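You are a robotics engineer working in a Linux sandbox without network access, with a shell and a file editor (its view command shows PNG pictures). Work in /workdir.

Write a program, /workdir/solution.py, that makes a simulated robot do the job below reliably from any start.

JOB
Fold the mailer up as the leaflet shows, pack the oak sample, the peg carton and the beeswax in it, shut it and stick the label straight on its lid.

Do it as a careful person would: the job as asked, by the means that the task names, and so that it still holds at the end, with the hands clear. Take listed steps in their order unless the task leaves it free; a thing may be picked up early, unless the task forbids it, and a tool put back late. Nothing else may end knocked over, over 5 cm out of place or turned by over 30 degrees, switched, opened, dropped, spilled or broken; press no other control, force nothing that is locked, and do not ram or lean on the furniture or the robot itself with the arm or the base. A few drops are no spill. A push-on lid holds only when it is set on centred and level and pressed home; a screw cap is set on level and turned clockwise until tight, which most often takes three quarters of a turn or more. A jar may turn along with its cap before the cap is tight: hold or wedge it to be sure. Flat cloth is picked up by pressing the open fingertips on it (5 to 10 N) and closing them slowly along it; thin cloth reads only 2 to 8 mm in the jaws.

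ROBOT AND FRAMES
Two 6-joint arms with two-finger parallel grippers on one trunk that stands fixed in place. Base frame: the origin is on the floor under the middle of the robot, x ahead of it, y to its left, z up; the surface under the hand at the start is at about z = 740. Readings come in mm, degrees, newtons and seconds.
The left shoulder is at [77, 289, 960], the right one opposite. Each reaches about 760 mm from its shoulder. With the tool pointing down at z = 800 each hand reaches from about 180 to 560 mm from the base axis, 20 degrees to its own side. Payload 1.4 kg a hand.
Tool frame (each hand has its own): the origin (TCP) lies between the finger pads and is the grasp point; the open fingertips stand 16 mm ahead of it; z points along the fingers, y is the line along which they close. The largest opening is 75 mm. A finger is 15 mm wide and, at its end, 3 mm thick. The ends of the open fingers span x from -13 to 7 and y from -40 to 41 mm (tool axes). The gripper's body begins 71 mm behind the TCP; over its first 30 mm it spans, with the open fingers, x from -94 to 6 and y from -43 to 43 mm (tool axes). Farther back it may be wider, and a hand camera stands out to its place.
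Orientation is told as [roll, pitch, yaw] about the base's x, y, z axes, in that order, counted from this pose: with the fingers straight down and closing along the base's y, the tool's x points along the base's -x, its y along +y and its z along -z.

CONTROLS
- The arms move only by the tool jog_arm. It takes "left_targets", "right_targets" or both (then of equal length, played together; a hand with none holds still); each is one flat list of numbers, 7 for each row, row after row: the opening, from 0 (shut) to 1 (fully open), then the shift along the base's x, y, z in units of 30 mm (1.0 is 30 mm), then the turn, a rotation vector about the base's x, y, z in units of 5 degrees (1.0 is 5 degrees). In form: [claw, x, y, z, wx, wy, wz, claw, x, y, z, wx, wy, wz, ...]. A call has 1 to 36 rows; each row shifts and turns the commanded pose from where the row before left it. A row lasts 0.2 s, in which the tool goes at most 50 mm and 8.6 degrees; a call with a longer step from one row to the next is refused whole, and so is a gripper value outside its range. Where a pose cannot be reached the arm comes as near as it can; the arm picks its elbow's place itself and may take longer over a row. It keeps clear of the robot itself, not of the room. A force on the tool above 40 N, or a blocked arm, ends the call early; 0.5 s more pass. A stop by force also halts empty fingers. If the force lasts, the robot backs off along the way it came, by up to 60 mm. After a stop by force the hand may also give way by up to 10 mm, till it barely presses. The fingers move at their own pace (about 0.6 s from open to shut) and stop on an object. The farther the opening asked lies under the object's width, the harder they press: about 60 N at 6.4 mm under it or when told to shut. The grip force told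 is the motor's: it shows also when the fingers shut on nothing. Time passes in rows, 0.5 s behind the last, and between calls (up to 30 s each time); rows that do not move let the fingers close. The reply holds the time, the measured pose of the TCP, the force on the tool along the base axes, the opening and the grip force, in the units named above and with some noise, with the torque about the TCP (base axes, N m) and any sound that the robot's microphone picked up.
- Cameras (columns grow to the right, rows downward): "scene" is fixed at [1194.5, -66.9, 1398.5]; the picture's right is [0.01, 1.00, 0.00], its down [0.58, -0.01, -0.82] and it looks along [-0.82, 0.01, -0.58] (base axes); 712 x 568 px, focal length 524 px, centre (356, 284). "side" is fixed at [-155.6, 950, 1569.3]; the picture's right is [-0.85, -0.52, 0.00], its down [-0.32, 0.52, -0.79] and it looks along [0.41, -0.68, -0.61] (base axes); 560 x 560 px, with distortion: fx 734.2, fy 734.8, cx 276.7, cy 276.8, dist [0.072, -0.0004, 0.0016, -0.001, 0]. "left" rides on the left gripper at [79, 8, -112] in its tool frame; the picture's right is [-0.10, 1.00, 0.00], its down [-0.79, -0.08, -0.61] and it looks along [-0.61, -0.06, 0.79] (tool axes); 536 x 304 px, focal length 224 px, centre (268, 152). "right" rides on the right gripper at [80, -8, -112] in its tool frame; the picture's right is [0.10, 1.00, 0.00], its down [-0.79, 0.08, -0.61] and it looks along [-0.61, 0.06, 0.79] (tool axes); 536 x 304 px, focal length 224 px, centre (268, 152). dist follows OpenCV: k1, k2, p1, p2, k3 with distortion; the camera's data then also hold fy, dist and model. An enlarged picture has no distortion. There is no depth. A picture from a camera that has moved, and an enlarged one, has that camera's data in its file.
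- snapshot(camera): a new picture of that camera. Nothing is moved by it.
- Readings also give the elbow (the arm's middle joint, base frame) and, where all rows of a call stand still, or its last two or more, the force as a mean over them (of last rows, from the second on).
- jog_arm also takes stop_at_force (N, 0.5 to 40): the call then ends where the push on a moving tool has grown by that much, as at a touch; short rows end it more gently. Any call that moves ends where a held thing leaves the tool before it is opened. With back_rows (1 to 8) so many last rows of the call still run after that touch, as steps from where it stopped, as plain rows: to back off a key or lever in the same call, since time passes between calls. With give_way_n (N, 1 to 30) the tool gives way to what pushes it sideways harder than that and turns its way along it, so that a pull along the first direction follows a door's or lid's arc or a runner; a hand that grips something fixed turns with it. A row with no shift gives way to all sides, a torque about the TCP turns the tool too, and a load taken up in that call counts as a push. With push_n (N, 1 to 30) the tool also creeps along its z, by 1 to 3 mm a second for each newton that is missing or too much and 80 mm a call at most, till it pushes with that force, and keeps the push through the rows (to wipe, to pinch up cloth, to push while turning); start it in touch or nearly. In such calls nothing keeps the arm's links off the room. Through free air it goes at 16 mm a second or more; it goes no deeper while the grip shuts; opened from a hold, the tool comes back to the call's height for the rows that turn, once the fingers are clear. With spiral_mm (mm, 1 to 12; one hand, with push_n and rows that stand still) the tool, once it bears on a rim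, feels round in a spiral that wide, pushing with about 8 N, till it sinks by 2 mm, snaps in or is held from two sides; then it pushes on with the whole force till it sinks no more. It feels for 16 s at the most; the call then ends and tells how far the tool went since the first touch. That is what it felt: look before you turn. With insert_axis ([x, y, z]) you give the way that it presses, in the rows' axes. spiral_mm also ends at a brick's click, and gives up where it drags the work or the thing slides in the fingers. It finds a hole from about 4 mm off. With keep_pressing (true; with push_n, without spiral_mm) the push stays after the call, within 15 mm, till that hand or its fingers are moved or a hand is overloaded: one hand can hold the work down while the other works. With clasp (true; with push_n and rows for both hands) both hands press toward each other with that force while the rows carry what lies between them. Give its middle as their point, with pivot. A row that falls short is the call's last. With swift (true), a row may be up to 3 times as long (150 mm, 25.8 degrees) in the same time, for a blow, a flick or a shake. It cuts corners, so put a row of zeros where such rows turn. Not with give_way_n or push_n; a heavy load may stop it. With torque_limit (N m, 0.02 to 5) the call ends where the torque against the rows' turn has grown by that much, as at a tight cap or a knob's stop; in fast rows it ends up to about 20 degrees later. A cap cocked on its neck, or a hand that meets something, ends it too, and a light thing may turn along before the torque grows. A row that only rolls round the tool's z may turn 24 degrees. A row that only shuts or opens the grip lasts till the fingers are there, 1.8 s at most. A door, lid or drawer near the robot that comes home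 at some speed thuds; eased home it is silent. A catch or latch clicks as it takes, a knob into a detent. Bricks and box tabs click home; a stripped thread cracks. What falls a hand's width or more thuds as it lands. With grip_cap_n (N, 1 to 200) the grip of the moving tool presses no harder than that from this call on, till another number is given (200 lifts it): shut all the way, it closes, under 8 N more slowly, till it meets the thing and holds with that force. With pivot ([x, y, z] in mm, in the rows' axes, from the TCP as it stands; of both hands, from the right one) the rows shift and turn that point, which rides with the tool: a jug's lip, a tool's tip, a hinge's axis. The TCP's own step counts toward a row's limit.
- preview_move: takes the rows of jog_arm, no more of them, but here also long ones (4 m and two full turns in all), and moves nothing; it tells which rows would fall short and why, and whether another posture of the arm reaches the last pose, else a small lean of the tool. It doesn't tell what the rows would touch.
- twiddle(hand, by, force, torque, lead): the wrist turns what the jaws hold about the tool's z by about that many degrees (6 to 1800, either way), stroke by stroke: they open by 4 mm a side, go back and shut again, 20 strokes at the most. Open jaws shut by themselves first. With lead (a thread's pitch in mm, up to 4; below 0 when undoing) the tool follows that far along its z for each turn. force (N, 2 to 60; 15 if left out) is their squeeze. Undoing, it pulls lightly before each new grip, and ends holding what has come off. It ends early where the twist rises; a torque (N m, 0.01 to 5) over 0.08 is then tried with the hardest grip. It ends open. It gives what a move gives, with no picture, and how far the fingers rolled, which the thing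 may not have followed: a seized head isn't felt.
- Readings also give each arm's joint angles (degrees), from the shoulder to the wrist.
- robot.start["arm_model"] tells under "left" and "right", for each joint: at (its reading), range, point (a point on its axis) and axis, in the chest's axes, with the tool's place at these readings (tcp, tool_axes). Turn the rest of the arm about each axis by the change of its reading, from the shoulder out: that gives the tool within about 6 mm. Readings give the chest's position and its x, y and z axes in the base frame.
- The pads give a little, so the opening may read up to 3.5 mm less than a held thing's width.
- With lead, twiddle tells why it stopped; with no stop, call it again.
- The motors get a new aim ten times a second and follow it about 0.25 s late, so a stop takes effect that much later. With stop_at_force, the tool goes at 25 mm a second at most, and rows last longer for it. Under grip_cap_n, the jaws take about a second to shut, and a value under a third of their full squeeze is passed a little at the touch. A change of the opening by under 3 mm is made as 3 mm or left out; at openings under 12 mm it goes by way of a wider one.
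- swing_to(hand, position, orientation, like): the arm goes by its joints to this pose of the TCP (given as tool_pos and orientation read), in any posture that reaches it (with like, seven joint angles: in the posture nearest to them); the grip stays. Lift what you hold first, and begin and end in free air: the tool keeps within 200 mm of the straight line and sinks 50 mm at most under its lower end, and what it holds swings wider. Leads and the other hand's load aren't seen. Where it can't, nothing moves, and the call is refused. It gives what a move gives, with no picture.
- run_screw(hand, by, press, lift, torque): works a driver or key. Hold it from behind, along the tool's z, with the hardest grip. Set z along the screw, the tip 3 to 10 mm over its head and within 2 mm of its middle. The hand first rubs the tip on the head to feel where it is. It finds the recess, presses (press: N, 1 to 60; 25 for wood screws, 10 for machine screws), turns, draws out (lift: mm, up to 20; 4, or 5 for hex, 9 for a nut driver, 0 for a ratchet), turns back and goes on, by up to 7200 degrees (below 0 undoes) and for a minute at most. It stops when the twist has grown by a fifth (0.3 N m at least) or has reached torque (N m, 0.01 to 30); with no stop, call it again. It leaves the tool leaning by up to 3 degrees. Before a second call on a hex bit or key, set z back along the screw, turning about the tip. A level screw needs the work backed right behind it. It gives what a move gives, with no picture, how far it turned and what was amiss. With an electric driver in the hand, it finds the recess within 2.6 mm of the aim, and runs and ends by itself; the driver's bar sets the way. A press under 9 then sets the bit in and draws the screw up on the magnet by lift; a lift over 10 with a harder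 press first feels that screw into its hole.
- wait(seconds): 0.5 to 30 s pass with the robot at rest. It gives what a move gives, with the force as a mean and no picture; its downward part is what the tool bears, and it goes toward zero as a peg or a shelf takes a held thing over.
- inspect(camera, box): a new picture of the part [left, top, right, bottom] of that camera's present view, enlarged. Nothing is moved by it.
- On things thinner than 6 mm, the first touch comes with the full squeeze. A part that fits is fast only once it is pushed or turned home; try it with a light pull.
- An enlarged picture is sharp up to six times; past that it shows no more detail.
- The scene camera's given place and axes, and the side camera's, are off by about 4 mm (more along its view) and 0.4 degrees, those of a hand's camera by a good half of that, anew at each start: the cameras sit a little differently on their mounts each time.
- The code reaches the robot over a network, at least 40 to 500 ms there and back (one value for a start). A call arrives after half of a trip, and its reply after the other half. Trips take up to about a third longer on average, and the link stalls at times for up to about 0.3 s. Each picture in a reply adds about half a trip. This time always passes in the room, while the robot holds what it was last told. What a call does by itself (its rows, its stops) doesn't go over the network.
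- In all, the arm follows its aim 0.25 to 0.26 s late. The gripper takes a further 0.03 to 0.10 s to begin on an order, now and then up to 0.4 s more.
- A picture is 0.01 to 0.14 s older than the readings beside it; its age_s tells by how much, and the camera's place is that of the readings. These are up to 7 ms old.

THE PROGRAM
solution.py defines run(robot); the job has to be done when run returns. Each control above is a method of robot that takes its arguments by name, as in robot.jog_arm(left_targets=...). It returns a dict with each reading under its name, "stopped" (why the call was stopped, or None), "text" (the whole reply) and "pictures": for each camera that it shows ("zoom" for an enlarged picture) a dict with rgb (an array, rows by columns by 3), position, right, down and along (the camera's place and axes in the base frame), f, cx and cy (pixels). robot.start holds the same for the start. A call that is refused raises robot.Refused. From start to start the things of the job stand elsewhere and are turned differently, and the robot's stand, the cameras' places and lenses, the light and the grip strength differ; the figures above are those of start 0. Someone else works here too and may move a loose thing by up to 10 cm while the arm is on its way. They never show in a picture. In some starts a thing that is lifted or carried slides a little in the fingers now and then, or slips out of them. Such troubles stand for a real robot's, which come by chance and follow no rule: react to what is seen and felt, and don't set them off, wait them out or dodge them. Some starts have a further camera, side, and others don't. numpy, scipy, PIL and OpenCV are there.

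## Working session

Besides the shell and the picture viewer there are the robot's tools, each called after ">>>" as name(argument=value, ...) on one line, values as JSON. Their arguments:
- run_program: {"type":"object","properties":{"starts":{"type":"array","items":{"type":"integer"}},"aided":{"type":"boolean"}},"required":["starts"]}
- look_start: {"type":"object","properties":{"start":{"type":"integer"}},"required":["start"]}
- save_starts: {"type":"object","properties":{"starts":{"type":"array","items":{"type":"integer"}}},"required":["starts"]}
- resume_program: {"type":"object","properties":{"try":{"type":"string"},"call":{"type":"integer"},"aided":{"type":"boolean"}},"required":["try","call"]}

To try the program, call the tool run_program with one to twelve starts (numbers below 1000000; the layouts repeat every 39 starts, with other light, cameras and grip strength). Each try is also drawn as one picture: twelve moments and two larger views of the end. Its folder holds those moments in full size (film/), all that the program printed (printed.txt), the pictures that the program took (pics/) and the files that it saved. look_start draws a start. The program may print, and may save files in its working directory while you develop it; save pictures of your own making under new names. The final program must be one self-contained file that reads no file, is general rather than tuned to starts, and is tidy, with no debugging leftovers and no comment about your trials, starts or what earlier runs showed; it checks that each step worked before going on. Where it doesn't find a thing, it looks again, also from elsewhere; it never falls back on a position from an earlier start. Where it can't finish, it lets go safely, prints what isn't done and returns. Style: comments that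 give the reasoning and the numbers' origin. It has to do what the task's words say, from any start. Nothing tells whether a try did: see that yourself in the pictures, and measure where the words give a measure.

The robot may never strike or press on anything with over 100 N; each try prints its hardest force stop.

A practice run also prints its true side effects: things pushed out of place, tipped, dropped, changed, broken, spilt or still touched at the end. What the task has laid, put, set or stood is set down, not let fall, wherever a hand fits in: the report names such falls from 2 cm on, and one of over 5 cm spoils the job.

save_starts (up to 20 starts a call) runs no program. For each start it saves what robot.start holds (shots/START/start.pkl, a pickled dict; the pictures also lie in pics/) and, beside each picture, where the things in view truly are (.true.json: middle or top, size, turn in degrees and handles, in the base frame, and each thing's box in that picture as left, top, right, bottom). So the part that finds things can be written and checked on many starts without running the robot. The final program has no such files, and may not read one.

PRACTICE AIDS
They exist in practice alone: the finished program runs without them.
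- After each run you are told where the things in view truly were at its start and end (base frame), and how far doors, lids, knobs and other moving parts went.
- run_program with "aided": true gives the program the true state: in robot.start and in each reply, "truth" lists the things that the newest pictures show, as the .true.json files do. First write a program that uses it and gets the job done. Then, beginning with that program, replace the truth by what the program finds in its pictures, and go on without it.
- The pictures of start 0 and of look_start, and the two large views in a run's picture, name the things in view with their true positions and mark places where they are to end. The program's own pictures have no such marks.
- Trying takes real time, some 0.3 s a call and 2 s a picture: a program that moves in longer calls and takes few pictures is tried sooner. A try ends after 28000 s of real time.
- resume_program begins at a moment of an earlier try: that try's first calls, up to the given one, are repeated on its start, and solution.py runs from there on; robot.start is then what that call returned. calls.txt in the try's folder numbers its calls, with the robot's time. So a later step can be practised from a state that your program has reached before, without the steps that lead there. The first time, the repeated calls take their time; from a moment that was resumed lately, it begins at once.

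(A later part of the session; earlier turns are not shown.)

>>> run_program(starts=[141,142,143,144,145,146,147,148,149,150,151,152], aided=true)

```text
start 141: the program ran to its end; ended at 1126 s after 648 calls; force stops 0; side effects: none; picture: runs/078_start141/film.png
truly, at the start (base frame, mm): mailer middle [277.0, -68.0, 741.0], turned -83.0 degrees; oak sample middle [293.0, 281.0, 748.0], turned 8.0 degrees; mailer inside top [281.0, -67.0, 743.0], turned -83.0 degrees; peg carton middle [535.0, 316.0, 748.0], turned -19.0 degrees; beeswax middle [428.0, 171.0, 748.0], turned -105.0 degrees; label middle [421.0, -391.0, 815.0], turned -76.0 degrees; mailer back wall middle [370.0, -57.0, 741.0], turned to -0.0 degrees (shut 90.0, open 0.0); mailer right back ear middle [382.0, -172.0, 741.0], turned to 0.0 degrees (shut 90.0, open 0.0); mailer right outer wall middle [292.0, -195.0, 741.0], turned to -0.0 degrees (shut 90.0, open 0.0); mailer front wall middle [184.0, -78.0, 741.0], turned to 0.0 degrees (shut 90.0, open 0.0); mailer lid middle [461.0, -46.0, 741.0], turned to -0.0 degrees (shut 90.0, open 0.0); mailer left back ear middle [355.0, 59.0, 741.0], turned to 0.0 degrees (shut 90.0, open 0.0); mailer right wall top middle [296.0, -232.0, 741.0], turned to 0.0 degrees (shut 90.0, open 0.0); mailer left outer wall middle [262.0, 60.0, 741.0], turned to -0.0 degrees (shut 90.0, open 0.0); mailer right lid wing middle [474.0, -153.0, 741.0], turned to 0.0 degrees (shut 90.0, open 0.0); mailer left inner wall middle [253.0, 134.0, 741.0], turned to 0.0 degrees (shut 90.0, open 0.0)
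truly, at the end (base frame, mm): mailer middle [386.0, -19.0, 741.0], turned -88.0 degrees; label middle [388.0, -36.0, 810.0], turned -88.0 degrees; mailer left wall top middle [383.0, 71.0, 811.0], turned to 80.3 degrees (shut 90.0, open 0.0); mailer right wall top middle [388.0, -109.0, 810.0], turned to 92.8 degrees (shut 90.0, open 0.0); mailer right outer wall middle [389.0, -112.0, 776.0], turned to 89.6 degrees (shut 90.0, open 0.0); mailer left outer wall middle [383.0, 74.0, 776.0], turned to 89.7 degrees (shut 90.0, open 0.0); mailer left inner wall middle [383.0, 67.0, 778.0], turned to 99.0 degrees (shut 90.0, open 0.0); mailer right inner wall middle [388.0, -105.0, 776.0], turned to 86.6 degrees (shut 90.0, open 0.0); mailer right lid wing middle [389.0, -99.0, 783.0], turned to 93.5 degrees (shut 90.0, open 0.0); label feeder middle [453.0, -383.0, 777.0], turned -76.0 degrees; mailer lid middle [386.0, -19.0, 808.0], turned to 91.1 degrees (shut 90.0, open 0.0); mailer front wall middle [326.0, -21.0, 776.0], turned to 89.3 degrees (shut 90.0, open 0.0); mailer back wall middle [444.0, -17.0, 776.0], turned to 91.1 degrees (shut 90.0, open 0.0); mailer leaflet middle [718.0, 304.0, 873.0], turned -90.0 degrees
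truly, parts that move: mailer back wall turns from 90 (shut) to 0 (open) degrees: -0 at the start, -0.1 to 92.3 on the way, 91.1 at the end; mailer right back ear turns from 90 (shut) to 0 (open) degrees: 0 at the start, 0 to 172 on the way, 89.5 at the end; mailer right outer wall turns from 90 (shut) to 0 (open) degrees: -0 at the start, -3.4 to 90.4 on the way, 89.6 at the end; mailer front wall turns from 90 (shut) to 0 (open) degrees: 0 at the start, -2.1 to 92.3 on the way, 89.3 at the end; mailer lid turns from 90 (shut) to 0 (open) degrees: -0 at the start, -61 to 91.3 on the way, 91.1 at the end; mailer left back ear turns from 90 (shut) to 0 (open) degrees: 0 at the start, 0 to 172 on the way, 89.5 at the end; mailer right wall top turns from 90 (shut) to 0 (open) degrees: 0 at the start, -0.9 to 98.1 on the way, 92.8 at the end; mailer left outer wall turns from 90 (shut) to 0 (open) degrees: -0 at the start, -5.4 to 90.4 on the way, 89.7 at the end

start 142: the program ran to its end; ended at 1239 s after 645 calls; force stops 1, the hardest at 40 N; side effects: none; picture: runs/078_start142/film.png
truly, at the start (base frame, mm): mailer middle [405.0, -4.0, 741.0], turned -104.0 degrees; oak sample middle [526.0, 335.0, 748.0], turned -73.0 degrees; mailer inside top [409.0, -5.0, 743.0], turned -104.0 degrees; peg carton middle [276.0, 287.0, 748.0], turned -89.0 degrees; beeswax middle [357.0, 331.0, 748.0], turned -154.0 degrees; label middle [263.0, -355.0, 815.0], turned -83.0 degrees; label feeder middle [296.0, -351.0, 777.0], turned -83.0 degrees; mailer left front ear middle [344.0, 131.0, 741.0], turned to -0.0 degrees (shut 90.0, open 0.0); mailer left inner wall middle [455.0, 193.0, 741.0], turned to 0.0 degrees (shut 90.0, open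 0.0); mailer left wall top middle [446.0, 157.0, 741.0], turned to 0.0 degrees (shut 90.0, open 0.0); mailer left outer wall middle [436.0, 120.0, 741.0], turned to -0.0 degrees (shut 90.0, open 0.0); mailer right inner wall middle [355.0, -201.0, 741.0], turned to 0.0 degrees (shut 90.0, open 0.0); mailer front wall middle [314.0, 19.0, 741.0], turned to 0.0 degrees (shut 90.0, open 0.0); mailer left back ear middle [523.0, 86.0, 741.0], turned to 0.0 degrees (shut 90.0, open 0.0); mailer right wall top middle [364.0, -165.0, 741.0], turned to 0.0 degrees (shut 90.0, open 0.0); mailer right outer wall middle [373.0, -128.0, 741.0], turned to -0.0 degrees (shut 90.0, open 0.0)
truly, at the end (base frame, mm): mailer middle [386.0, -32.0, 741.0], turned -86.0 degrees; label middle [386.0, -56.0, 810.0], turned -86.0 degrees; mailer right wall top middle [392.0, -122.0, 811.0], turned to 88.6 degrees (shut 90.0, open 0.0); mailer left wall top middle [380.0, 58.0, 810.0], turned to 92.7 degrees (shut 90.0, open 0.0); mailer right outer wall middle [393.0, -125.0, 776.0], turned to 89.6 degrees (shut 90.0, open 0.0); mailer left outer wall middle [379.0, 62.0, 776.0], turned to 89.6 degrees (shut 90.0, open 0.0); mailer right inner wall middle [392.0, -118.0, 777.0], turned to 90.8 degrees (shut 90.0, open 0.0); mailer left inner wall middle [380.0, 55.0, 776.0], turned to 86.7 degrees (shut 90.0, open 0.0); mailer left lid wing middle [381.0, 49.0, 783.0], turned to 94.0 degrees (shut 90.0, open 0.0); label feeder middle [296.0, -351.0, 777.0], turned -83.0 degrees; mailer lid middle [386.0, -32.0, 808.0], turned to 91.2 degrees (shut 90.0, open 0.0); mailer front wall middle [327.0, -36.0, 776.0], turned to 89.3 degrees (shut 90.0, open 0.0); mailer leaflet middle [705.0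, 324.0, 873.0], turned -89.0 degrees
truly, parts that move: mailer left front ear turns from 90 (shut) to 0 (open) degrees: -0 at the start, -0 to 172 on the way, 89.5 at the end; mailer left inner wall turns from 90 (shut) to 0 (open) degrees: 0 at the start, -0.1 to 105.4 on the way, 86.7 at the end; mailer left wall top turns from 90 (shut) to 0 (open) degrees: 0 at the start, -0.4 to 98.2 on the way, 92.7 at the end; mailer left outer wall turns from 90 (shut) to 0 (open) degrees: -0 at the start, -2.3 to 90.4 on the way, 89.6 at the end; mailer right inner wall turns from 90 (shut) to 0 (open) degrees: 0 at the start, -0.5 to 104.6 on the way, 90.8 at the end; mailer front wall turns from 90 (shut) to 0 (open) degrees: 0 at the start, -0.9 to 92.3 on the way, 89.3 at the end; mailer left back ear turns from 90 (shut) to 0 (open) degrees: 0 at the start, 0 to 172 on the way, 89.5 at the end; mailer right wall top turns from 90 (shut) to 0 (open) degrees: 0 at the start, -0.7 to 98.2 on the way, 88.6 at the end

start 143: the program ran to its end; ended at 1092 s after 642 calls; force stops 0; side effects: none; picture: runs/078_start143/film.png
truly, at the start (base frame, mm): mailer middle [348.0, -21.0, 741.0], turned -84.0 degrees; oak sample middle [524.0, 297.0, 748.0], turned -127.0 degrees; mailer inside top [352.0, -20.0, 743.0], turned -84.0 degrees; peg carton middle [390.0, 302.0, 748.0], turned -164.0 degrees; beeswax middle [256.0, 285.0, 748.0], turned 33.0 degrees; label middle [475.0, -247.0, 815.0], turned -81.0 degrees; mailer left inner wall middle [327.0, 182.0, 741.0], turned to 0.0 degrees (shut 90.0, open 0.0); mailer left wall top middle [331.0, 144.0, 741.0], turned to 0.0 degrees (shut 90.0, open 0.0); mailer front wall middle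 [255.0, -30.0, 741.0], turned to 0.0 degrees (shut 90.0, open 0.0); mailer left outer wall middle [334.0, 107.0, 741.0], turned to -0.0 degrees (shut 90.0, open 0.0); mailer right front ear middle [268.0, -146.0, 741.0], turned to -0.0 degrees (shut 90.0, open 0.0); mailer left back ear middle [427.0, 105.0, 741.0], turned to 0.0 degrees (shut 90.0, open 0.0); mailer right outer wall middle [361.0, -148.0, 741.0], turned to -0.0 degrees (shut 90.0, open 0.0); mailer left front ear middle [244.0, 86.0, 741.0], turned to -0.0 degrees (shut 90.0, open 0.0); mailer right wall top middle [365.0, -185.0, 741.0], turned to 0.0 degrees (shut 90.0, open 0.0); mailer back wall middle [441.0, -11.0, 741.0], turned to -0.0 degrees (shut 90.0, open 0.0)
truly, at the end (base frame, mm): label middle [395.0, -19.0, 810.0], turned -91.0 degrees; mailer right wall top middle [394.0, -85.0, 811.0], turned to 84.0 degrees (shut 90.0, open 0.0); mailer left wall top middle [398.0, 95.0, 811.0], turned to 85.3 degrees (shut 90.0, open 0.0); mailer left outer wall middle [398.0, 99.0, 776.0], turned to 89.6 degrees (shut 90.0, open 0.0); mailer right outer wall middle [393.0, -88.0, 776.0], turned to 89.6 degrees (shut 90.0, open 0.0); mailer left inner wall middle [398.0, 92.0, 777.0], turned to 94.1 degrees (shut 90.0, open 0.0); mailer right inner wall middle [394.0, -81.0, 777.0], turned to 95.3 degrees (shut 90.0, open 0.0); label feeder middle [507.0, -242.0, 777.0], turned -81.0 degrees; mailer lid middle [396.0, 5.0, 808.0], turned to 91.1 degrees (shut 90.0, open 0.0); mailer front wall middle [336.0, 7.0, 776.0], turned to 89.3 degrees (shut 90.0, open 0.0); mailer leaflet middle [726.0, 359.0, 873.0], turned -85.0 degrees
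truly, parts that move: mailer left inner wall turns from 90 (shut) to 0 (open) degrees: 0 at the start, -0.1 to 107.1 on the way, 94.1 at the end; mailer left wall top turns from 90 (shut) to 0 (open) degrees: 0 at the start, -0.5 to 98.3 on the way, 85.3 at the end; mailer front wall turns from 90 (shut) to 0 (open) degrees: 0 at the start, -0.9 to 92.3 on the way, 89.3 at the end; mailer left outer wall turns from 90 (shut) to 0 (open) degrees: -0 at the start, -3 to 90.4 on the way, 89.6 at the end; mailer right front ear turns from 90 (shut) to 0 (open) degrees: -0 at the start, -0 to 172 on the way, 89.5 at the end; mailer left back ear turns from 90 (shut) to 0 (open) degrees: 0 at the start, 0 to 172 on the way, 89.5 at the end; mailer right outer wall turns from 90 (shut) to 0 (open) degrees: -0 at the start, -2.9 to 90.4 on the way, 89.6 at the end; mailer left front ear turns from 90 (shut) to 0 (open) degrees: -0 at the start, -0 to 172 on the way, 89.5 at the end

start 144: the program ran to its end; ended at 1258 s after 725 calls; force stops 0; side effects: none; picture: runs/078_start144/film.png
truly, at the start (base frame, mm): mailer middle [291.0, 48.0, 741.0], turned -113.0 degrees; oak sample middle [350.0, 464.0, 748.0], turned -171.0 degrees; mailer inside top [295.0, 47.0, 743.0], turned -113.0 degrees; peg carton middle [472.0, 260.0, 748.0], turned 117.0 degrees; beeswax middle [307.0, 375.0, 748.0], turned 157.0 degrees; label middle [378.0, -246.0, 815.0], turned -99.0 degrees; mailer right outer wall middle [240.0, -69.0, 741.0], turned to -0.0 degrees (shut 90.0, open 0.0); mailer right back ear middle [330.0, -95.0, 741.0], turned to 0.0 degrees (shut 90.0, open 0.0); mailer right wall top middle [225.0, -104.0, 741.0], turned to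 0.0 degrees (shut 90.0, open 0.0); mailer back wall middle [377.0, 11.0, 741.0], turned to -0.0 degrees (shut 90.0, open 0.0); mailer right front ear middle [160.0, -22.0, 741.0], turned to -0.0 degrees (shut 90.0, open 0.0); mailer front wall middle [205.0, 85.0, 741.0], turned to 0.0 degrees (shut 90.0, open 0.0); mailer right inner wall middle [211.0, -138.0, 741.0], turned to 0.0 degrees (shut 90.0, open 0.0); mailer right lid wing middle [419.0, -124.0, 741.0], turned to 0.0 degrees (shut 90.0, open 0.0); mailer lid middle [461.0, -25.0, 741.0], turned to -0.0 degrees (shut 90.0, open 0.0); mailer left outer wall middle [342.0, 166.0, 741.0], turned to -0.0 degrees (shut 90.0, open 0.0)
truly, at the end (base frame, mm): mailer middle [387.0, 4.0, 741.0], turned -92.0 degrees; label middle [389.0, -20.0, 810.0], turned -92.0 degrees; label feeder middle [411.0, -251.0, 777.0], turned -99.0 degrees; mailer left wall top middle [391.0, 94.0, 811.0], turned to 90.0 degrees (shut 90.0, open 0.0); mailer right wall top middle [384.0, -86.0, 811.0], turned to 80.3 degrees (shut 90.0, open 0.0); mailer left outer wall middle [391.0, 97.0, 776.0], turned to 89.6 degrees (shut 90.0, open 0.0); mailer right outer wall middle [384.0, -90.0, 776.0], turned to 89.7 degrees (shut 90.0, open 0.0); mailer left inner wall middle [391.0, 90.0, 777.0], turned to 89.4 degrees (shut 90.0, open 0.0); mailer right inner wall middle [384.0, -82.0, 778.0], turned to 99.0 degrees (shut 90.0, open 0.0); mailer right lid wing middle [386.0, -77.0, 783.0], turned to 93.4 degrees (shut 90.0, open 0.0); mailer lid middle [388.0, 4.0, 808.0], turned to 91.2 degrees (shut 90.0, open 0.0); mailer front wall middle [328.0, 6.0, 776.0], turned to 89.3 degrees (shut 90.0, open 0.0); mailer back wall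 middle [446.0, 2.0, 776.0], turned to 91.1 degrees (shut 90.0, open 0.0); mailer leaflet middle [682.0, 304.0, 873.0], turned -98.0 degrees
truly, parts that move: mailer right outer wall turns from 90 (shut) to 0 (open) degrees: -0 at the start, -2.4 to 90.4 on the way, 89.7 at the end; mailer right back ear turns from 90 (shut) to 0 (open) degrees: 0 at the start, 0 to 172 on the way, 89.5 at the end; mailer right wall top turns from 90 (shut) to 0 (open) degrees: 0 at the start, -0.5 to 98.1 on the way, 80.3 at the end; mailer back wall turns from 90 (shut) to 0 (open) degrees: -0 at the start, -0.4 to 92.3 on the way, 91.1 at the end; mailer right front ear turns from 90 (shut) to 0 (open) degrees: -0 at the start, -0 to 172 on the way, 89.7 at the end; mailer front wall turns from 90 (shut) to 0 (open) degrees: 0 at the start, -0.9 to 92.3 on the way, 89.3 at the end; mailer right inner wall turns from 90 (shut) to 0 (open) degrees: 0 at the start, -0.2 to 102.6 on the way, 99 at the end; mailer right lid wing turns from 90 (shut) to 0 (open) degrees: 0 at the start, 0 to 172 on the way, 93.4 at the end

start 145: the program ran to its end; ended at 1074 s after 619 calls; force stops 0; side effects: none; picture: runs/078_start145/film.png
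truly, at the start (base frame, mm): mailer middle [347.0, 0.0, 741.0], turned -96.0 degrees; oak sample middle [306.0, 310.0, 748.0], turned 99.0 degrees; mailer inside top [351.0, 0.0, 743.0], turned -96.0 degrees; peg carton middle [489.0, 365.0, 748.0], turned 147.0 degrees; beeswax middle [277.0, 187.0, 748.0], turned -63.0 degrees; label middle [475.0, -380.0, 815.0], turned -98.0 degrees; mailer right outer wall middle [334.0, -127.0, 741.0], turned to -0.0 degrees (shut 90.0, open 0.0); mailer right front ear middle [243.0, -106.0, 741.0], turned to -0.0 degrees (shut 90.0, open 0.0); mailer right wall top middle [330.0, -165.0, 741.0], turned to 0.0 degrees (shut 90.0, open 0.0); mailer front wall middle [254.0, 10.0, 741.0], turned to 0.0 degrees (shut 90.0, open 0.0); mailer right back ear middle [427.0, -125.0, 741.0], turned to 0.0 degrees (shut 90.0, open 0.0); mailer right inner wall middle [326.0, -202.0, 741.0], turned to 0.0 degrees (shut 90.0, open 0.0); mailer back wall middle [440.0, -9.0, 741.0], turned to -0.0 degrees (shut 90.0, open 0.0); mailer left front ear middle [267.0, 125.0, 741.0], turned to -0.0 degrees (shut 90.0, open 0.0); mailer left wall top middle [364.0, 165.0, 741.0], turned to 0.0 degrees (shut 90.0, open 0.0); mailer left inner wall middle [367.0, 202.0, 741.0], turned to 0.0 degrees (shut 90.0, open 0.0)
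truly, at the end (base frame, mm): label middle [383.0, -26.0, 810.0], turned -93.0 degrees; mailer left wall top middle [389.0, 86.0, 811.0], turned to 88.0 degrees (shut 90.0, open 0.0); mailer right wall top middle [381.0, -94.0, 811.0], turned to 85.8 degrees (shut 90.0, open 0.0); mailer left outer wall middle [389.0, 89.0, 776.0], turned to 89.6 degrees (shut 90.0, open 0.0); mailer right outer wall middle [381.0, -98.0, 776.0], turned to 89.6 degrees (shut 90.0, open 0.0); mailer left inner wall middle [389.0, 82.0, 777.0], turned to 91.4 degrees (shut 90.0, open 0.0); mailer right inner wall middle [381.0, -90.0, 777.0], turned to 93.6 degrees (shut 90.0, open 0.0); mailer lid middle [385.0, -4.0, 808.0], turned to 91.2 degrees (shut 90.0, open 0.0); mailer front wall middle [326.0, -2.0, 776.0], turned to 89.3 degrees (shut 90.0, open 0.0); label feeder middle [508.0, -385.0, 777.0], turned -98.0 degrees; mailer leaflet middle [732.0, 311.0, 873.0], turned -86.0 degrees
truly, parts that move: mailer right outer wall turns from 90 (shut) to 0 (open) degrees: -0 at the start, -6 to 90.4 on the way, 89.6 at the end; mailer right front ear turns from 90 (shut) to 0 (open) degrees: -0 at the start, -0 to 172 on the way, 90.9 at the end; mailer right wall top turns from 90 (shut) to 0 (open) degrees: 0 at the start, -1.7 to 98.1 on the way, 85.8 at the end; mailer front wall turns from 90 (shut) to 0 (open) degrees: 0 at the start, -1.7 to 92.3 on the way, 89.3 at the end; mailer right back ear turns from 90 (shut) to 0 (open) degrees: 0 at the start, 0 to 172 on the way, 89.5 at the end; mailer right inner wall turns from 90 (shut) to 0 (open) degrees: 0 at the start, -1.5 to 102.1 on the way, 93.6 at the end; mailer back wall turns from 90 (shut) to 0 (open) degrees: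 -0 at the start, -0.1 to 92.3 on the way, 90.8 at the end; mailer left front ear turns from 90 (shut) to 0 (open) degrees: -0 at the start, -0 to 172 on the way, 89.5 at the end

start 146: the program ran to its end; ended at 1090 s after 659 calls; force stops 0; side effects: none; picture: runs/078_start146/film.png
truly, at the start (base frame, mm): mailer middle [325.0, -38.0, 741.0], turned -94.0 degrees; oak sample middle [384.0, 273.0, 748.0], turned 105.0 degrees; mailer inside top [329.0, -38.0, 743.0], turned -94.0 degrees; peg carton middle [279.0, 333.0, 748.0], turned 91.0 degrees; beeswax middle [206.0, 232.0, 748.0], turned -158.0 degrees; label middle [257.0, -419.0, 815.0], turned -114.0 degrees; mailer left inner wall middle [339.0, 165.0, 741.0], turned to 0.0 degrees (shut 90.0, open 0.0); mailer right outer wall middle [316.0, -165.0, 741.0], turned to -0.0 degrees (shut 90.0, open 0.0); mailer front wall middle [232.0, -31.0, 741.0], turned to 0.0 degrees (shut 90.0, open 0.0); mailer left wall top middle [337.0, 128.0, 741.0], turned to 0.0 degrees (shut 90.0, open 0.0); mailer back wall middle [419.0, -44.0, 741.0], turned to -0.0 degrees (shut 90.0, open 0.0); mailer right front ear middle [225.0, -147.0, 741.0], turned to -0.0 degrees (shut 90.0, open 0.0); mailer right back ear middle [409.0, -160.0, 741.0], turned to 0.0 degrees (shut 90.0, open 0.0); mailer right wall top middle [314.0, -203.0, 741.0], turned to 0.0 degrees (shut 90.0, open 0.0); mailer left outer wall middle [334.0, 90.0, 741.0], turned to -0.0 degrees (shut 90.0, open 0.0); mailer right inner wall middle [311.0, -240.0, 741.0], turned to 0.0 degrees (shut 90.0, open 0.0)
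truly, at the end (base frame, mm): label middle [384.0, -18.0, 810.0], turned -92.0 degrees; mailer left wall top middle [387.0, 93.0, 810.0], turned to 93.1 degrees (shut 90.0, open 0.0); mailer right wall top middle [382.0, -87.0, 810.0], turned to 93.1 degrees (shut 90.0, open 0.0); mailer right outer wall middle [382.0, -91.0, 776.0], turned to 89.6 degrees (shut 90.0, open 0.0); mailer left outer wall middle [387.0, 96.0, 776.0], turned to 89.6 degrees (shut 90.0, open 0.0); mailer left inner wall middle [387.0, 89.0, 776.0], turned to 86.3 degrees (shut 90.0, open 0.0); mailer right inner wall middle [382.0, -83.0, 776.0], turned to 86.3 degrees (shut 90.0, open 0.0); mailer left lid wing middle [387.0, 83.0, 783.0], turned to 94.2 degrees (shut 90.0, open 0.0); mailer right lid wing middle [384.0, -77.0, 783.0], turned to 94.5 degrees (shut 90.0, open 0.0); mailer lid middle [385.0, 3.0, 808.0], turned to 91.1 degrees (shut 90.0, open 0.0); mailer front wall middle [325.0, 4.0, 776.0], turned to 89.3 degrees (shut 90.0, open 0.0); mailer back wall middle [443.0, 1.0, 776.0], turned to 91.1 degrees (shut 90.0, open 0.0); label feeder middle [287.0, -432.0, 777.0], turned -114.0 degrees; mailer leaflet middle [689.0, 253.0, 873.0], turned -94.0 degrees
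truly, parts that move: mailer left inner wall turns from 90 (shut) to 0 (open) degrees: 0 at the start, -0.2 to 101.5 on the way, 86.3 at the end; mailer right outer wall turns from 90 (shut) to 0 (open) degrees: -0 at the start, -4.4 to 90.4 on the way, 89.6 at the end; mailer front wall turns from 90 (shut) to 0 (open) degrees: 0 at the start, -0.7 to 92.3 on the way, 89.3 at the end; mailer left wall top turns from 90 (shut) to 0 (open) degrees: 0 at the start, -0.5 to 98.2 on the way, 93.1 at the end; mailer back wall turns from 90 (shut) to 0 (open) degrees: -0 at the start, -0.2 to 92.3 on the way, 91.1 at the end; mailer right front ear turns from 90 (shut) to 0 (open) degrees: -0 at the start, -0 to 172 on the way, 89.5 at the end; mailer right back ear turns from 90 (shut) to 0 (open) degrees: 0 at the start, 0 to 172 on the way, 90.1 at the end; mailer right wall top turns from 90 (shut) to 0 (open) degrees: 0 at the start, -1.1 to 98.6 on the way, 93.1 at the end

start 147: the program ran to its end; ended at 1089 s after 689 calls; force stops 0; side effects: none; picture: runs/078_start147/film.png
truly, at the start (base frame, mm): mailer middle [274.0, 74.0, 741.0], turned -98.0 degrees; oak sample middle [531.0, 344.0, 748.0], turned 32.0 degrees; mailer inside top [278.0, 74.0, 743.0], turned -98.0 degrees; peg carton middle [364.0, 389.0, 748.0], turned 76.0 degrees; beeswax middle [230.0, 462.0, 748.0], turned -140.0 degrees; label middle [418.0, -251.0, 815.0], turned -119.0 degrees; mailer right outer wall middle [256.0, -52.0, 741.0], turned to -0.0 degrees (shut 90.0, open 0.0); mailer right wall top middle [251.0, -90.0, 741.0], turned to 0.0 degrees (shut 90.0, open 0.0); mailer right back ear middle [349.0, -54.0, 741.0], turned to 0.0 degrees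 (shut 90.0, open 0.0); mailer right inner wall middle [245.0, -127.0, 741.0], turned to 0.0 degrees (shut 90.0, open 0.0); mailer left inner wall middle [303.0, 275.0, 741.0], turned to 0.0 degrees (shut 90.0, open 0.0); mailer right front ear middle [166.0, -28.0, 741.0], turned to -0.0 degrees (shut 90.0, open 0.0); mailer back wall middle [367.0, 61.0, 741.0], turned to -0.0 degrees (shut 90.0, open 0.0); mailer front wall middle [182.0, 88.0, 741.0], turned to 0.0 degrees (shut 90.0, open 0.0); mailer left wall top middle [298.0, 239.0, 741.0], turned to 0.0 degrees (shut 90.0, open 0.0); mailer right lid wing middle [443.0, -59.0, 741.0], turned to 0.0 degrees (shut 90.0, open 0.0)
truly, at the end (base frame, mm): mailer middle [389.0, 6.0, 741.0], turned -91.0 degrees; label middle [390.0, -15.0, 810.0], turned -90.0 degrees; mailer right wall top middle [389.0, -85.0, 811.0], turned to 82.3 degrees (shut 90.0, open 0.0); label feeder middle [447.0, -267.0, 777.0], turned -119.0 degrees; mailer left wall top middle [390.0, 96.0, 811.0], turned to 87.9 degrees (shut 90.0, open 0.0); mailer right outer wall middle [389.0, -88.0, 776.0], turned to 89.6 degrees (shut 90.0, open 0.0); mailer left outer wall middle [390.0, 99.0, 776.0], turned to 89.6 degrees (shut 90.0, open 0.0); mailer right inner wall middle [389.0, -81.0, 777.0], turned to 97.0 degrees (shut 90.0, open 0.0); mailer left inner wall middle [390.0, 92.0, 777.0], turned to 91.5 degrees (shut 90.0, open 0.0); mailer left lid wing middle [391.0, 86.0, 783.0], turned to 92.7 degrees (shut 90.0, open 0.0); mailer lid middle [390.0, 6.0, 808.0], turned to 91.1 degrees (shut 90.0, open 0.0); mailer front wall middle [330.0, 6.0, 776.0], turned to 89.3 degrees (shut 90.0, open 0.0); mailer back wall middle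 [448.0, 5.0, 776.0], turned to 91.1 degrees (shut 90.0, open 0.0); mailer leaflet middle [711.0, 419.0, 873.0], turned -90.0 degrees
truly, parts that move: mailer right outer wall turns from 90 (shut) to 0 (open) degrees: -0 at the start, -3.3 to 90.4 on the way, 89.6 at the end; mailer right wall top turns from 90 (shut) to 0 (open) degrees: 0 at the start, -1.3 to 95.7 on the way, 82.3 at the end; mailer right back ear turns from 90 (shut) to 0 (open) degrees: 0 at the start, 0 to 172 on the way, 89.5 at the end; mailer right inner wall turns from 90 (shut) to 0 (open) degrees: 0 at the start, -0.8 to 106.7 on the way, 97 at the end; mailer left inner wall turns from 90 (shut) to 0 (open) degrees: 0 at the start, -0.9 to 102.3 on the way, 91.5 at the end; mailer right front ear turns from 90 (shut) to 0 (open) degrees: -0 at the start, -0 to 172 on the way, 89.6 at the end; mailer back wall turns from 90 (shut) to 0 (open) degrees: -0 at the start, -0.1 to 92.3 on the way, 91.1 at the end; mailer front wall turns from 90 (shut) to 0 (open) degrees: 0 at the start, -1 to 92.3 on the way, 89.3 at the end

start 148: the program ran to its end; ended at 1152 s after 639 calls; force stops 1, the hardest at 52 N; side effects: none; picture: runs/078_start148/film.png
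truly, at the start (base frame, mm): mailer middle [394.0, 48.0, 741.0], turned -79.0 degrees; oak sample middle [285.0, 352.0, 748.0], turned -131.0 degrees; mailer inside top [398.0, 49.0, 743.0], turned -79.0 degrees; peg carton middle [518.0, 383.0, 748.0], turned 2.0 degrees; beeswax middle [306.0, 510.0, 748.0], turned 87.0 degrees; label middle [270.0, -305.0, 815.0], turned -92.0 degrees; label feeder middle [303.0, -305.0, 777.0], turned -92.0 degrees; mailer left inner wall middle [354.0, 247.0, 741.0], turned to 0.0 degrees (shut 90.0, open 0.0); mailer left wall top middle [361.0, 210.0, 741.0], turned to 0.0 degrees (shut 90.0, open 0.0); mailer left outer wall middle [369.0, 173.0, 741.0], turned to -0.0 degrees (shut 90.0, open 0.0); mailer left back ear middle [462.0, 180.0, 741.0], turned to 0.0 degrees (shut 90.0, open 0.0); mailer left front ear middle [281.0, 144.0, 741.0], turned to -0.0 degrees (shut 90.0, open 0.0); mailer right inner wall middle [434.0, -151.0, 741.0], turned to 0.0 degrees (shut 90.0, open 0.0); mailer left lid wing middle [555.0, 190.0, 741.0], turned to 0.0 degrees (shut 90.0, open 0.0); mailer right wall top middle [427.0, -115.0, 741.0], turned to 0.0 degrees (shut 90.0, open 0.0); mailer right front ear middle [327.0, -84.0, 741.0], turned to -0.0 degrees (shut 90.0, open 0.0)
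truly, at the end (base frame, mm): label middle [388.0, -9.0, 810.0], turned -90.0 degrees; mailer right wall top middle [380.0, -83.0, 811.0], turned to 82.0 degrees (shut 90.0, open 0.0); mailer left wall top middle [382.0, 98.0, 811.0], turned to 87.2 degrees (shut 90.0, open 0.0); mailer right outer wall middle [380.0, -86.0, 776.0], turned to 89.7 degrees (shut 90.0, open 0.0); mailer left outer wall middle [382.0, 101.0, 776.0], turned to 89.6 degrees (shut 90.0, open 0.0); mailer right inner wall middle [380.0, -79.0, 777.0], turned to 97.3 degrees (shut 90.0, open 0.0); mailer left inner wall middle [382.0, 94.0, 777.0], turned to 92.2 degrees (shut 90.0, open 0.0); mailer right lid wing middle [382.0, -73.0, 783.0], turned to 94.0 degrees (shut 90.0, open 0.0); label feeder middle [303.0, -305.0, 777.0], turned -92.0 degrees; mailer lid middle [382.0, 7.0, 808.0], turned to 91.1 degrees (shut 90.0, open 0.0); mailer front wall middle [322.0, 8.0, 776.0], turned to 89.3 degrees (shut 90.0, open 0.0); mailer leaflet middle [709.0, 415.0, 873.0], turned -90.0 degrees
truly, parts that move: mailer left inner wall turns from 90 (shut) to 0 (open) degrees: 0 at the start, 0 to 105.4 on the way, 92.2 at the end; mailer left wall top turns from 90 (shut) to 0 (open) degrees: 0 at the start, -0.1 to 98.3 on the way, 87.2 at the end; mailer left outer wall turns from 90 (shut) to 0 (open) degrees: -0 at the start, -2.1 to 90.4 on the way, 89.6 at the end; mailer left back ear turns from 90 (shut) to 0 (open) degrees: 0 at the start, 0 to 172 on the way, 89.5 at the end; mailer left front ear turns from 90 (shut) to 0 (open) degrees: -0 at the start, -0 to 172 on the way, 89.5 at the end; mailer right inner wall turns from 90 (shut) to 0 (open) degrees: 0 at the start, -0.4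 to 103.7 on the way, 97.3 at the end; mailer left lid wing turns from 90 (shut) to 0 (open) degrees: 0 at the start, 0 to 172 on the way, 94.3 at the end; mailer right wall top turns from 90 (shut) to 0 (open) degrees: 0 at the start, -0.7 to 98.1 on the way, 82 at the end

start 149: the program ran to its end; ended at 1190 s after 670 calls; force stops 0; side effects: none; picture: runs/078_start149/film.png
truly, at the start (base frame, mm): mailer middle [353.0, -7.0, 741.0], turned -92.0 degrees; oak sample middle [530.0, 212.0, 748.0], turned 17.0 degrees; mailer inside top [357.0, -7.0, 743.0], turned -92.0 degrees; peg carton middle [457.0, 341.0, 748.0], turned 40.0 degrees; beeswax middle [287.0, 333.0, 748.0], turned 145.0 degrees; label middle [359.0, -343.0, 815.0], turned -80.0 degrees; mailer left inner wall middle [359.0, 196.0, 741.0], turned to 0.0 degrees (shut 90.0, open 0.0); label feeder middle [391.0, -337.0, 777.0], turned -80.0 degrees; mailer left wall top middle [358.0, 159.0, 741.0], turned to 0.0 degrees (shut 90.0, open 0.0); mailer left outer wall middle [357.0, 121.0, 741.0], turned to -0.0 degrees (shut 90.0, open 0.0); mailer left front ear middle [264.0, 112.0, 741.0], turned to -0.0 degrees (shut 90.0, open 0.0); mailer left back ear middle [448.0, 107.0, 741.0], turned to 0.0 degrees (shut 90.0, open 0.0); mailer right inner wall middle [347.0, -210.0, 741.0], turned to 0.0 degrees (shut 90.0, open 0.0); mailer front wall middle [260.0, -4.0, 741.0], turned to 0.0 degrees (shut 90.0, open 0.0); mailer right wall top middle [348.0, -172.0, 741.0], turned to 0.0 degrees (shut 90.0, open 0.0); mailer left lid wing middle [542.0, 96.0, 741.0], turned to 0.0 degrees (shut 90.0, open 0.0)
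truly, at the end (base frame, mm): label middle [386.0, -18.0, 810.0], turned -91.0 degrees; mailer right wall top middle [387.0, -85.0, 811.0], turned to 84.1 degrees (shut 90.0, open 0.0); mailer left wall top middle [392.0, 95.0, 811.0], turned to 87.1 degrees (shut 90.0, open 0.0); mailer right outer wall middle [387.0, -88.0, 776.0], turned to 89.6 degrees (shut 90.0, open 0.0); mailer right inner wall middle [387.0, -81.0, 777.0], turned to 95.3 degrees (shut 90.0, open 0.0); mailer right lid wing middle [388.0, -75.0, 783.0], turned to 94.6 degrees (shut 90.0, open 0.0); mailer left outer wall middle [392.0, 99.0, 776.0], turned to 89.6 degrees (shut 90.0, open 0.0); mailer left inner wall middle [392.0, 91.0, 777.0], turned to 92.3 degrees (shut 90.0, open 0.0); label feeder middle [391.0, -337.0, 777.0], turned -80.0 degrees; mailer lid middle [390.0, 5.0, 808.0], turned to 91.1 degrees (shut 90.0, open 0.0); mailer front wall middle [330.0, 7.0, 776.0], turned to 89.3 degrees (shut 90.0, open 0.0); mailer back wall middle [448.0, 3.0, 776.0], turned to 91.1 degrees (shut 90.0, open 0.0); mailer leaflet middle [729.0, 362.0, 873.0], turned -87.0 degrees
truly, parts that move: mailer left inner wall turns from 90 (shut) to 0 (open) degrees: 0 at the start, -1.5 to 105.1 on the way, 92.3 at the end; mailer left wall top turns from 90 (shut) to 0 (open) degrees: 0 at the start, -1.7 to 98.1 on the way, 87.1 at the end; mailer left outer wall turns from 90 (shut) to 0 (open) degrees: -0 at the start, -5.7 to 90.4 on the way, 89.6 at the end; mailer left front ear turns from 90 (shut) to 0 (open) degrees: -0 at the start, -0 to 172 on the way, 89.5 at the end; mailer left back ear turns from 90 (shut) to 0 (open) degrees: 0 at the start, 0 to 172 on the way, 89.5 at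 the end; mailer right inner wall turns from 90 (shut) to 0 (open) degrees: 0 at the start, -0.1 to 104.1 on the way, 95.3 at the end; mailer front wall turns from 90 (shut) to 0 (open) degrees: 0 at the start, -1.7 to 92.3 on the way, 89.3 at the end; mailer right wall top turns from 90 (shut) to 0 (open) degrees: 0 at the start, -0.1 to 98.1 on the way, 84.1 at the end

start 150: the program ran to its end; ended at 1354 s after 684 calls; force stops 2, the hardest at 40 N; side effects: none; picture: runs/078_start150/film.png
truly, at the start (base frame, mm): mailer middle [329.0, 106.0, 741.0], turned -94.0 degrees; oak sample middle [513.0, 364.0, 748.0], turned -117.0 degrees; mailer inside top [333.0, 106.0, 743.0], turned -94.0 degrees; peg carton middle [286.0, 431.0, 748.0], turned 68.0 degrees; beeswax middle [215.0, 317.0, 748.0], turned -179.0 degrees; label middle [466.0, -242.0, 815.0], turned -79.0 degrees; mailer right front ear middle [228.0, -3.0, 741.0], turned to -0.0 degrees (shut 90.0, open 0.0); mailer right outer wall middle [319.0, -22.0, 741.0], turned to -0.0 degrees (shut 90.0, open 0.0); mailer left front ear middle [246.0, 229.0, 741.0], turned to -0.0 degrees (shut 90.0, open 0.0); mailer left wall top middle [341.0, 271.0, 741.0], turned to 0.0 degrees (shut 90.0, open 0.0); mailer left inner wall middle [344.0, 308.0, 741.0], turned to 0.0 degrees (shut 90.0, open 0.0); mailer left outer wall middle [338.0, 234.0, 741.0], turned to -0.0 degrees (shut 90.0, open 0.0); mailer right wall top middle [316.0, -59.0, 741.0], turned to 0.0 degrees (shut 90.0, open 0.0); mailer front wall middle [236.0, 113.0, 741.0], turned to 0.0 degrees (shut 90.0, open 0.0); mailer right inner wall middle [313.0, -97.0, 741.0], turned to 0.0 degrees (shut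 90.0, open 0.0); mailer right back ear middle [411.0, -17.0, 741.0], turned to 0.0 degrees (shut 90.0, open 0.0)
truly, at the end (base frame, mm): mailer middle [395.0, 5.0, 741.0], turned -92.0 degrees; label middle [387.0, -15.0, 810.0], turned -91.0 degrees; mailer right wall top middle [392.0, -85.0, 811.0], turned to 85.3 degrees (shut 90.0, open 0.0); mailer left wall top middle [398.0, 95.0, 811.0], turned to 88.0 degrees (shut 90.0, open 0.0); mailer right outer wall middle [392.0, -88.0, 776.0], turned to 89.6 degrees (shut 90.0, open 0.0); mailer left outer wall middle [398.0, 99.0, 776.0], turned to 89.6 degrees (shut 90.0, open 0.0); mailer right inner wall middle [392.0, -81.0, 777.0], turned to 94.1 degrees (shut 90.0, open 0.0); mailer right lid wing middle [393.0, -75.0, 783.0], turned to 94.1 degrees (shut 90.0, open 0.0); mailer left inner wall middle [397.0, 91.0, 777.0], turned to 91.4 degrees (shut 90.0, open 0.0); label feeder middle [498.0, -236.0, 777.0], turned -79.0 degrees; mailer lid middle [395.0, 5.0, 808.0], turned to 91.1 degrees (shut 90.0, open 0.0); mailer front wall middle [335.0, 7.0, 776.0], turned to 89.3 degrees (shut 90.0, open 0.0); mailer back wall middle [453.0, 3.0, 776.0], turned to 91.1 degrees (shut 90.0, open 0.0); mailer leaflet middle [697.0, 396.0, 873.0], turned -94.0 degrees
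truly, parts that move: mailer right front ear turns from 90 (shut) to 0 (open) degrees: -0 at the start, -0 to 172 on the way, 89.7 at the end; mailer right outer wall turns from 90 (shut) to 0 (open) degrees: -0 at the start, -5.3 to 90.4 on the way, 89.6 at the end; mailer left front ear turns from 90 (shut) to 0 (open) degrees: -0 at the start, -0 to 172 on the way, 89.5 at the end; mailer left wall top turns from 90 (shut) to 0 (open) degrees: 0 at the start, -0.7 to 98.3 on the way, 88 at the end; mailer left inner wall turns from 90 (shut) to 0 (open) degrees: 0 at the start, -0.4 to 106.4 on the way, 91.4 at the end; mailer left outer wall turns from 90 (shut) to 0 (open) degrees: -0 at the start, -3.4 to 90.4 on the way, 89.6 at the end; mailer right wall top turns from 90 (shut) to 0 (open) degrees: 0 at the start, -1.3 to 98.3 on the way, 85.3 at the end; mailer front wall turns from 90 (shut) to 0 (open) degrees: 0 at the start, -1.1 to 92.3 on the way, 89.3 at the end

start 151: the program ran to its end; ended at 1062 s after 601 calls; force stops 0; side effects: none; picture: runs/078_start151/film.png
truly, at the start (base frame, mm): mailer middle [366.0, 63.0, 741.0], turned -76.0 degrees; oak sample middle [540.0, 313.0, 748.0], turned 170.0 degrees; mailer inside top [370.0, 64.0, 743.0], turned -76.0 degrees; peg carton middle [464.0, 442.0, 748.0], turned 104.0 degrees; beeswax middle [366.0, 399.0, 748.0], turned 145.0 degrees; label middle [344.0, -378.0, 815.0], turned -82.0 degrees; mailer right front ear middle [304.0, -72.0, 741.0], turned to -0.0 degrees (shut 90.0, open 0.0); mailer front wall middle [275.0, 41.0, 741.0], turned to 0.0 degrees (shut 90.0, open 0.0); mailer right outer wall middle [396.0, -61.0, 741.0], turned to -0.0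 degrees (shut 90.0, open 0.0); mailer right wall top middle [405.0, -98.0, 741.0], turned to 0.0 degrees (shut 90.0, open 0.0); mailer left inner wall middle [317.0, 260.0, 741.0], turned to 0.0 degrees (shut 90.0, open 0.0); mailer right inner wall middle [414.0, -134.0, 741.0], turned to 0.0 degrees (shut 90.0, open 0.0); mailer left front ear middle [249.0, 154.0, 741.0], turned to -0.0 degrees (shut 90.0, open 0.0); mailer left wall top middle [326.0, 224.0, 741.0], turned to 0.0 degrees (shut 90.0, open 0.0); mailer left outer wall middle [335.0, 187.0, 741.0], turned to -0.0 degrees (shut 90.0, open 0.0); mailer right back ear middle [483.0, -28.0, 741.0], turned to 0.0 degrees (shut 90.0, open 0.0)
truly, at the end (base frame, mm): mailer middle [555.0, -15.0, 741.0], turned -90.0 degrees; beeswax middle [533.0, -5.0, 783.0], turned 132.0 degrees; label middle [344.0, -378.0, 815.0], turned -82.0 degrees; label feeder middle [377.0, -373.0, 777.0], turned -82.0 degrees; mailer right wall top middle [554.0, -105.0, 811.0], turned to 81.6 degrees (shut 90.0, open 0.0); mailer right outer wall middle [554.0, -109.0, 776.0], turned to 89.7 degrees (shut 90.0, open 0.0); mailer left wall top middle [555.0, 75.0, 811.0], turned to 81.1 degrees (shut 90.0, open 0.0); mailer right inner wall middle [554.0, -102.0, 778.0], turned to 97.7 degrees (shut 90.0, open 0.0); mailer right lid wing middle [568.0, -95.0, 855.0], turned to 94.8 degrees (shut 90.0, open 0.0); mailer left outer wall middle [555.0, 78.0, 776.0], turned to 89.7 degrees (shut 90.0, open 0.0); mailer left inner wall middle [555.0, 71.0, 778.0], turned to 98.3 degrees (shut 90.0, open 0.0); mailer left lid wing middle [569.0, 64.0, 855.0], turned to 95.3 degrees (shut 90.0, open 0.0); mailer front wall middle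 [495.0, -15.0, 776.0], turned to 89.5 degrees (shut 90.0, open 0.0); mailer tuck flap middle [559.0, -15.0, 946.0], turned to 5.4 degrees (shut 90.0, open 0.0); mailer lid middle [593.0, -15.0, 864.0], turned to 19.9 degrees (shut 90.0, open 0.0); mailer back wall middle [613.0, -16.0, 776.0], turned to 90.6 degrees (shut 90.0, open 0.0)
truly, parts that move: mailer right front ear turns from 90 (shut) to 0 (open) degrees: -0 at the start, -0 to 172 on the way, 89.5 at the end; mailer front wall turns from 90 (shut) to 0 (open) degrees: 0 at the start, -1.1 to 92.3 on the way, 89.5 at the end; mailer right outer wall turns from 90 (shut) to 0 (open) degrees: -0 at the start, -3 to 90.4 on the way, 89.7 at the end; mailer right wall top turns from 90 (shut) to 0 (open) degrees: 0 at the start, -0.4 to 98.1 on the way, 81.6 at the end; mailer left inner wall turns from 90 (shut) to 0 (open) degrees: 0 at the start, -0.7 to 102.2 on the way, 98.3 at the end; mailer right inner wall turns from 90 (shut) to 0 (open) degrees: 0 at the start, -0.1 to 107.6 on the way, 97.7 at the end; mailer left front ear turns from 90 (shut) to 0 (open) degrees: -0 at the start, -0 to 172 on the way, 89.5 at the end; mailer left wall top turns from 90 (shut) to 0 (open) degrees: 0 at the start, -1 to 98.2 on the way, 81.1 at the end

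start 152: the program ran to its end; ended at 1081 s after 652 calls; force stops 0; side effects: none; picture: runs/078_start152/film.png
truly, at the start (base frame, mm): mailer middle [443.0, 48.0, 741.0], turned -108.0 degrees; oak sample middle [484.0, 499.0, 748.0], turned 148.0 degrees; mailer inside top [447.0, 46.0, 743.0], turned -108.0 degrees; peg carton middle [634.0, 257.0, 748.0], turned -2.0 degrees; beeswax middle [370.0, 279.0, 748.0], turned -134.0 degrees; label middle [555.0, -363.0, 815.0], turned -58.0 degrees; mailer right front ear middle [320.0, -35.0, 741.0], turned to -0.0 degrees (shut 90.0, open 0.0); mailer left front ear middle [391.0, 187.0, 741.0], turned to -0.0 degrees (shut 90.0, open 0.0); mailer front wall middle [355.0, 76.0, 741.0], turned to 0.0 degrees (shut 90.0, open 0.0); mailer right outer wall middle [404.0, -74.0, 741.0], turned to -0.0 degrees (shut 90.0, open 0.0); mailer right wall top middle [392.0, -110.0, 741.0], turned to 0.0 degrees (shut 90.0, open 0.0); mailer right inner wall middle [381.0, -146.0, 741.0], turned to 0.0 degrees (shut 90.0, open 0.0); mailer left wall top middle [494.0, 205.0, 741.0], turned to 0.0 degrees (shut 90.0, open 0.0); mailer left outer wall middle [483.0, 169.0, 741.0], turned to -0.0 degrees (shut 90.0, open 0.0); mailer left inner wall middle [506.0, 241.0, 741.0], turned to 0.0 degrees (shut 90.0, open 0.0); mailer right back ear middle [495.0, -91.0, 741.0], turned to 0.0 degrees (shut 90.0, open 0.0)
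truly, at the end (base frame, mm): label middle [407.0, -24.0, 810.0], turned -88.0 degrees; mailer right wall top middle [412.0, -95.0, 811.0], turned to 81.9 degrees (shut 90.0, open 0.0); mailer left wall top middle [407.0, 86.0, 811.0], turned to 81.1 degrees (shut 90.0, open 0.0); mailer right outer wall middle [412.0, -98.0, 776.0], turned to 89.7 degrees (shut 90.0, open 0.0); mailer right inner wall middle [412.0, -91.0, 777.0], turned to 97.4 degrees (shut 90.0, open 0.0); mailer left outer wall middle [407.0, 89.0, 776.0], turned to 89.7 degrees (shut 90.0, open 0.0); mailer left inner wall middle [407.0, 82.0, 778.0], turned to 98.2 degrees (shut 90.0, open 0.0); mailer lid middle [409.0, -5.0, 808.0], turned to 91.2 degrees (shut 90.0, open 0.0); mailer front wall middle [350.0, -6.0, 776.0], turned to 89.3 degrees (shut 90.0, open 0.0); mailer back wall middle [468.0, -3.0, 776.0], turned to 91.1 degrees (shut 90.0, open 0.0); label feeder middle [583.0, -346.0, 777.0], turned -58.0 degrees
truly, parts that move: mailer right front ear turns from 90 (shut) to 0 (open) degrees: -0 at the start, -0 to 172 on the way, 89.5 at the end; mailer left front ear turns from 90 (shut) to 0 (open) degrees: -0 at the start, -0 to 172 on the way, 89.5 at the end; mailer front wall turns from 90 (shut) to 0 (open) degrees: 0 at the start, -1.5 to 92.3 on the way, 89.3 at the end; mailer right outer wall turns from 90 (shut) to 0 (open) degrees: -0 at the start, -4.8 to 90.4 on the way, 89.7 at the end; mailer right wall top turns from 90 (shut) to 0 (open) degrees: 0 at the start, -1.3 to 98.1 on the way, 81.9 at the end; mailer right inner wall turns from 90 (shut) to 0 (open) degrees: 0 at the start, -1 to 100 on the way, 97.4 at the end; mailer left wall top turns from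 90 (shut) to 0 (open) degrees: 0 at the start, -1.1 to 98.1 on the way, 81.1 at the end; mailer left outer wall turns from 90 (shut) to 0 (open) degrees: -0 at the start, -4.3 to 90.4 on the way, 89.7 at the end
```

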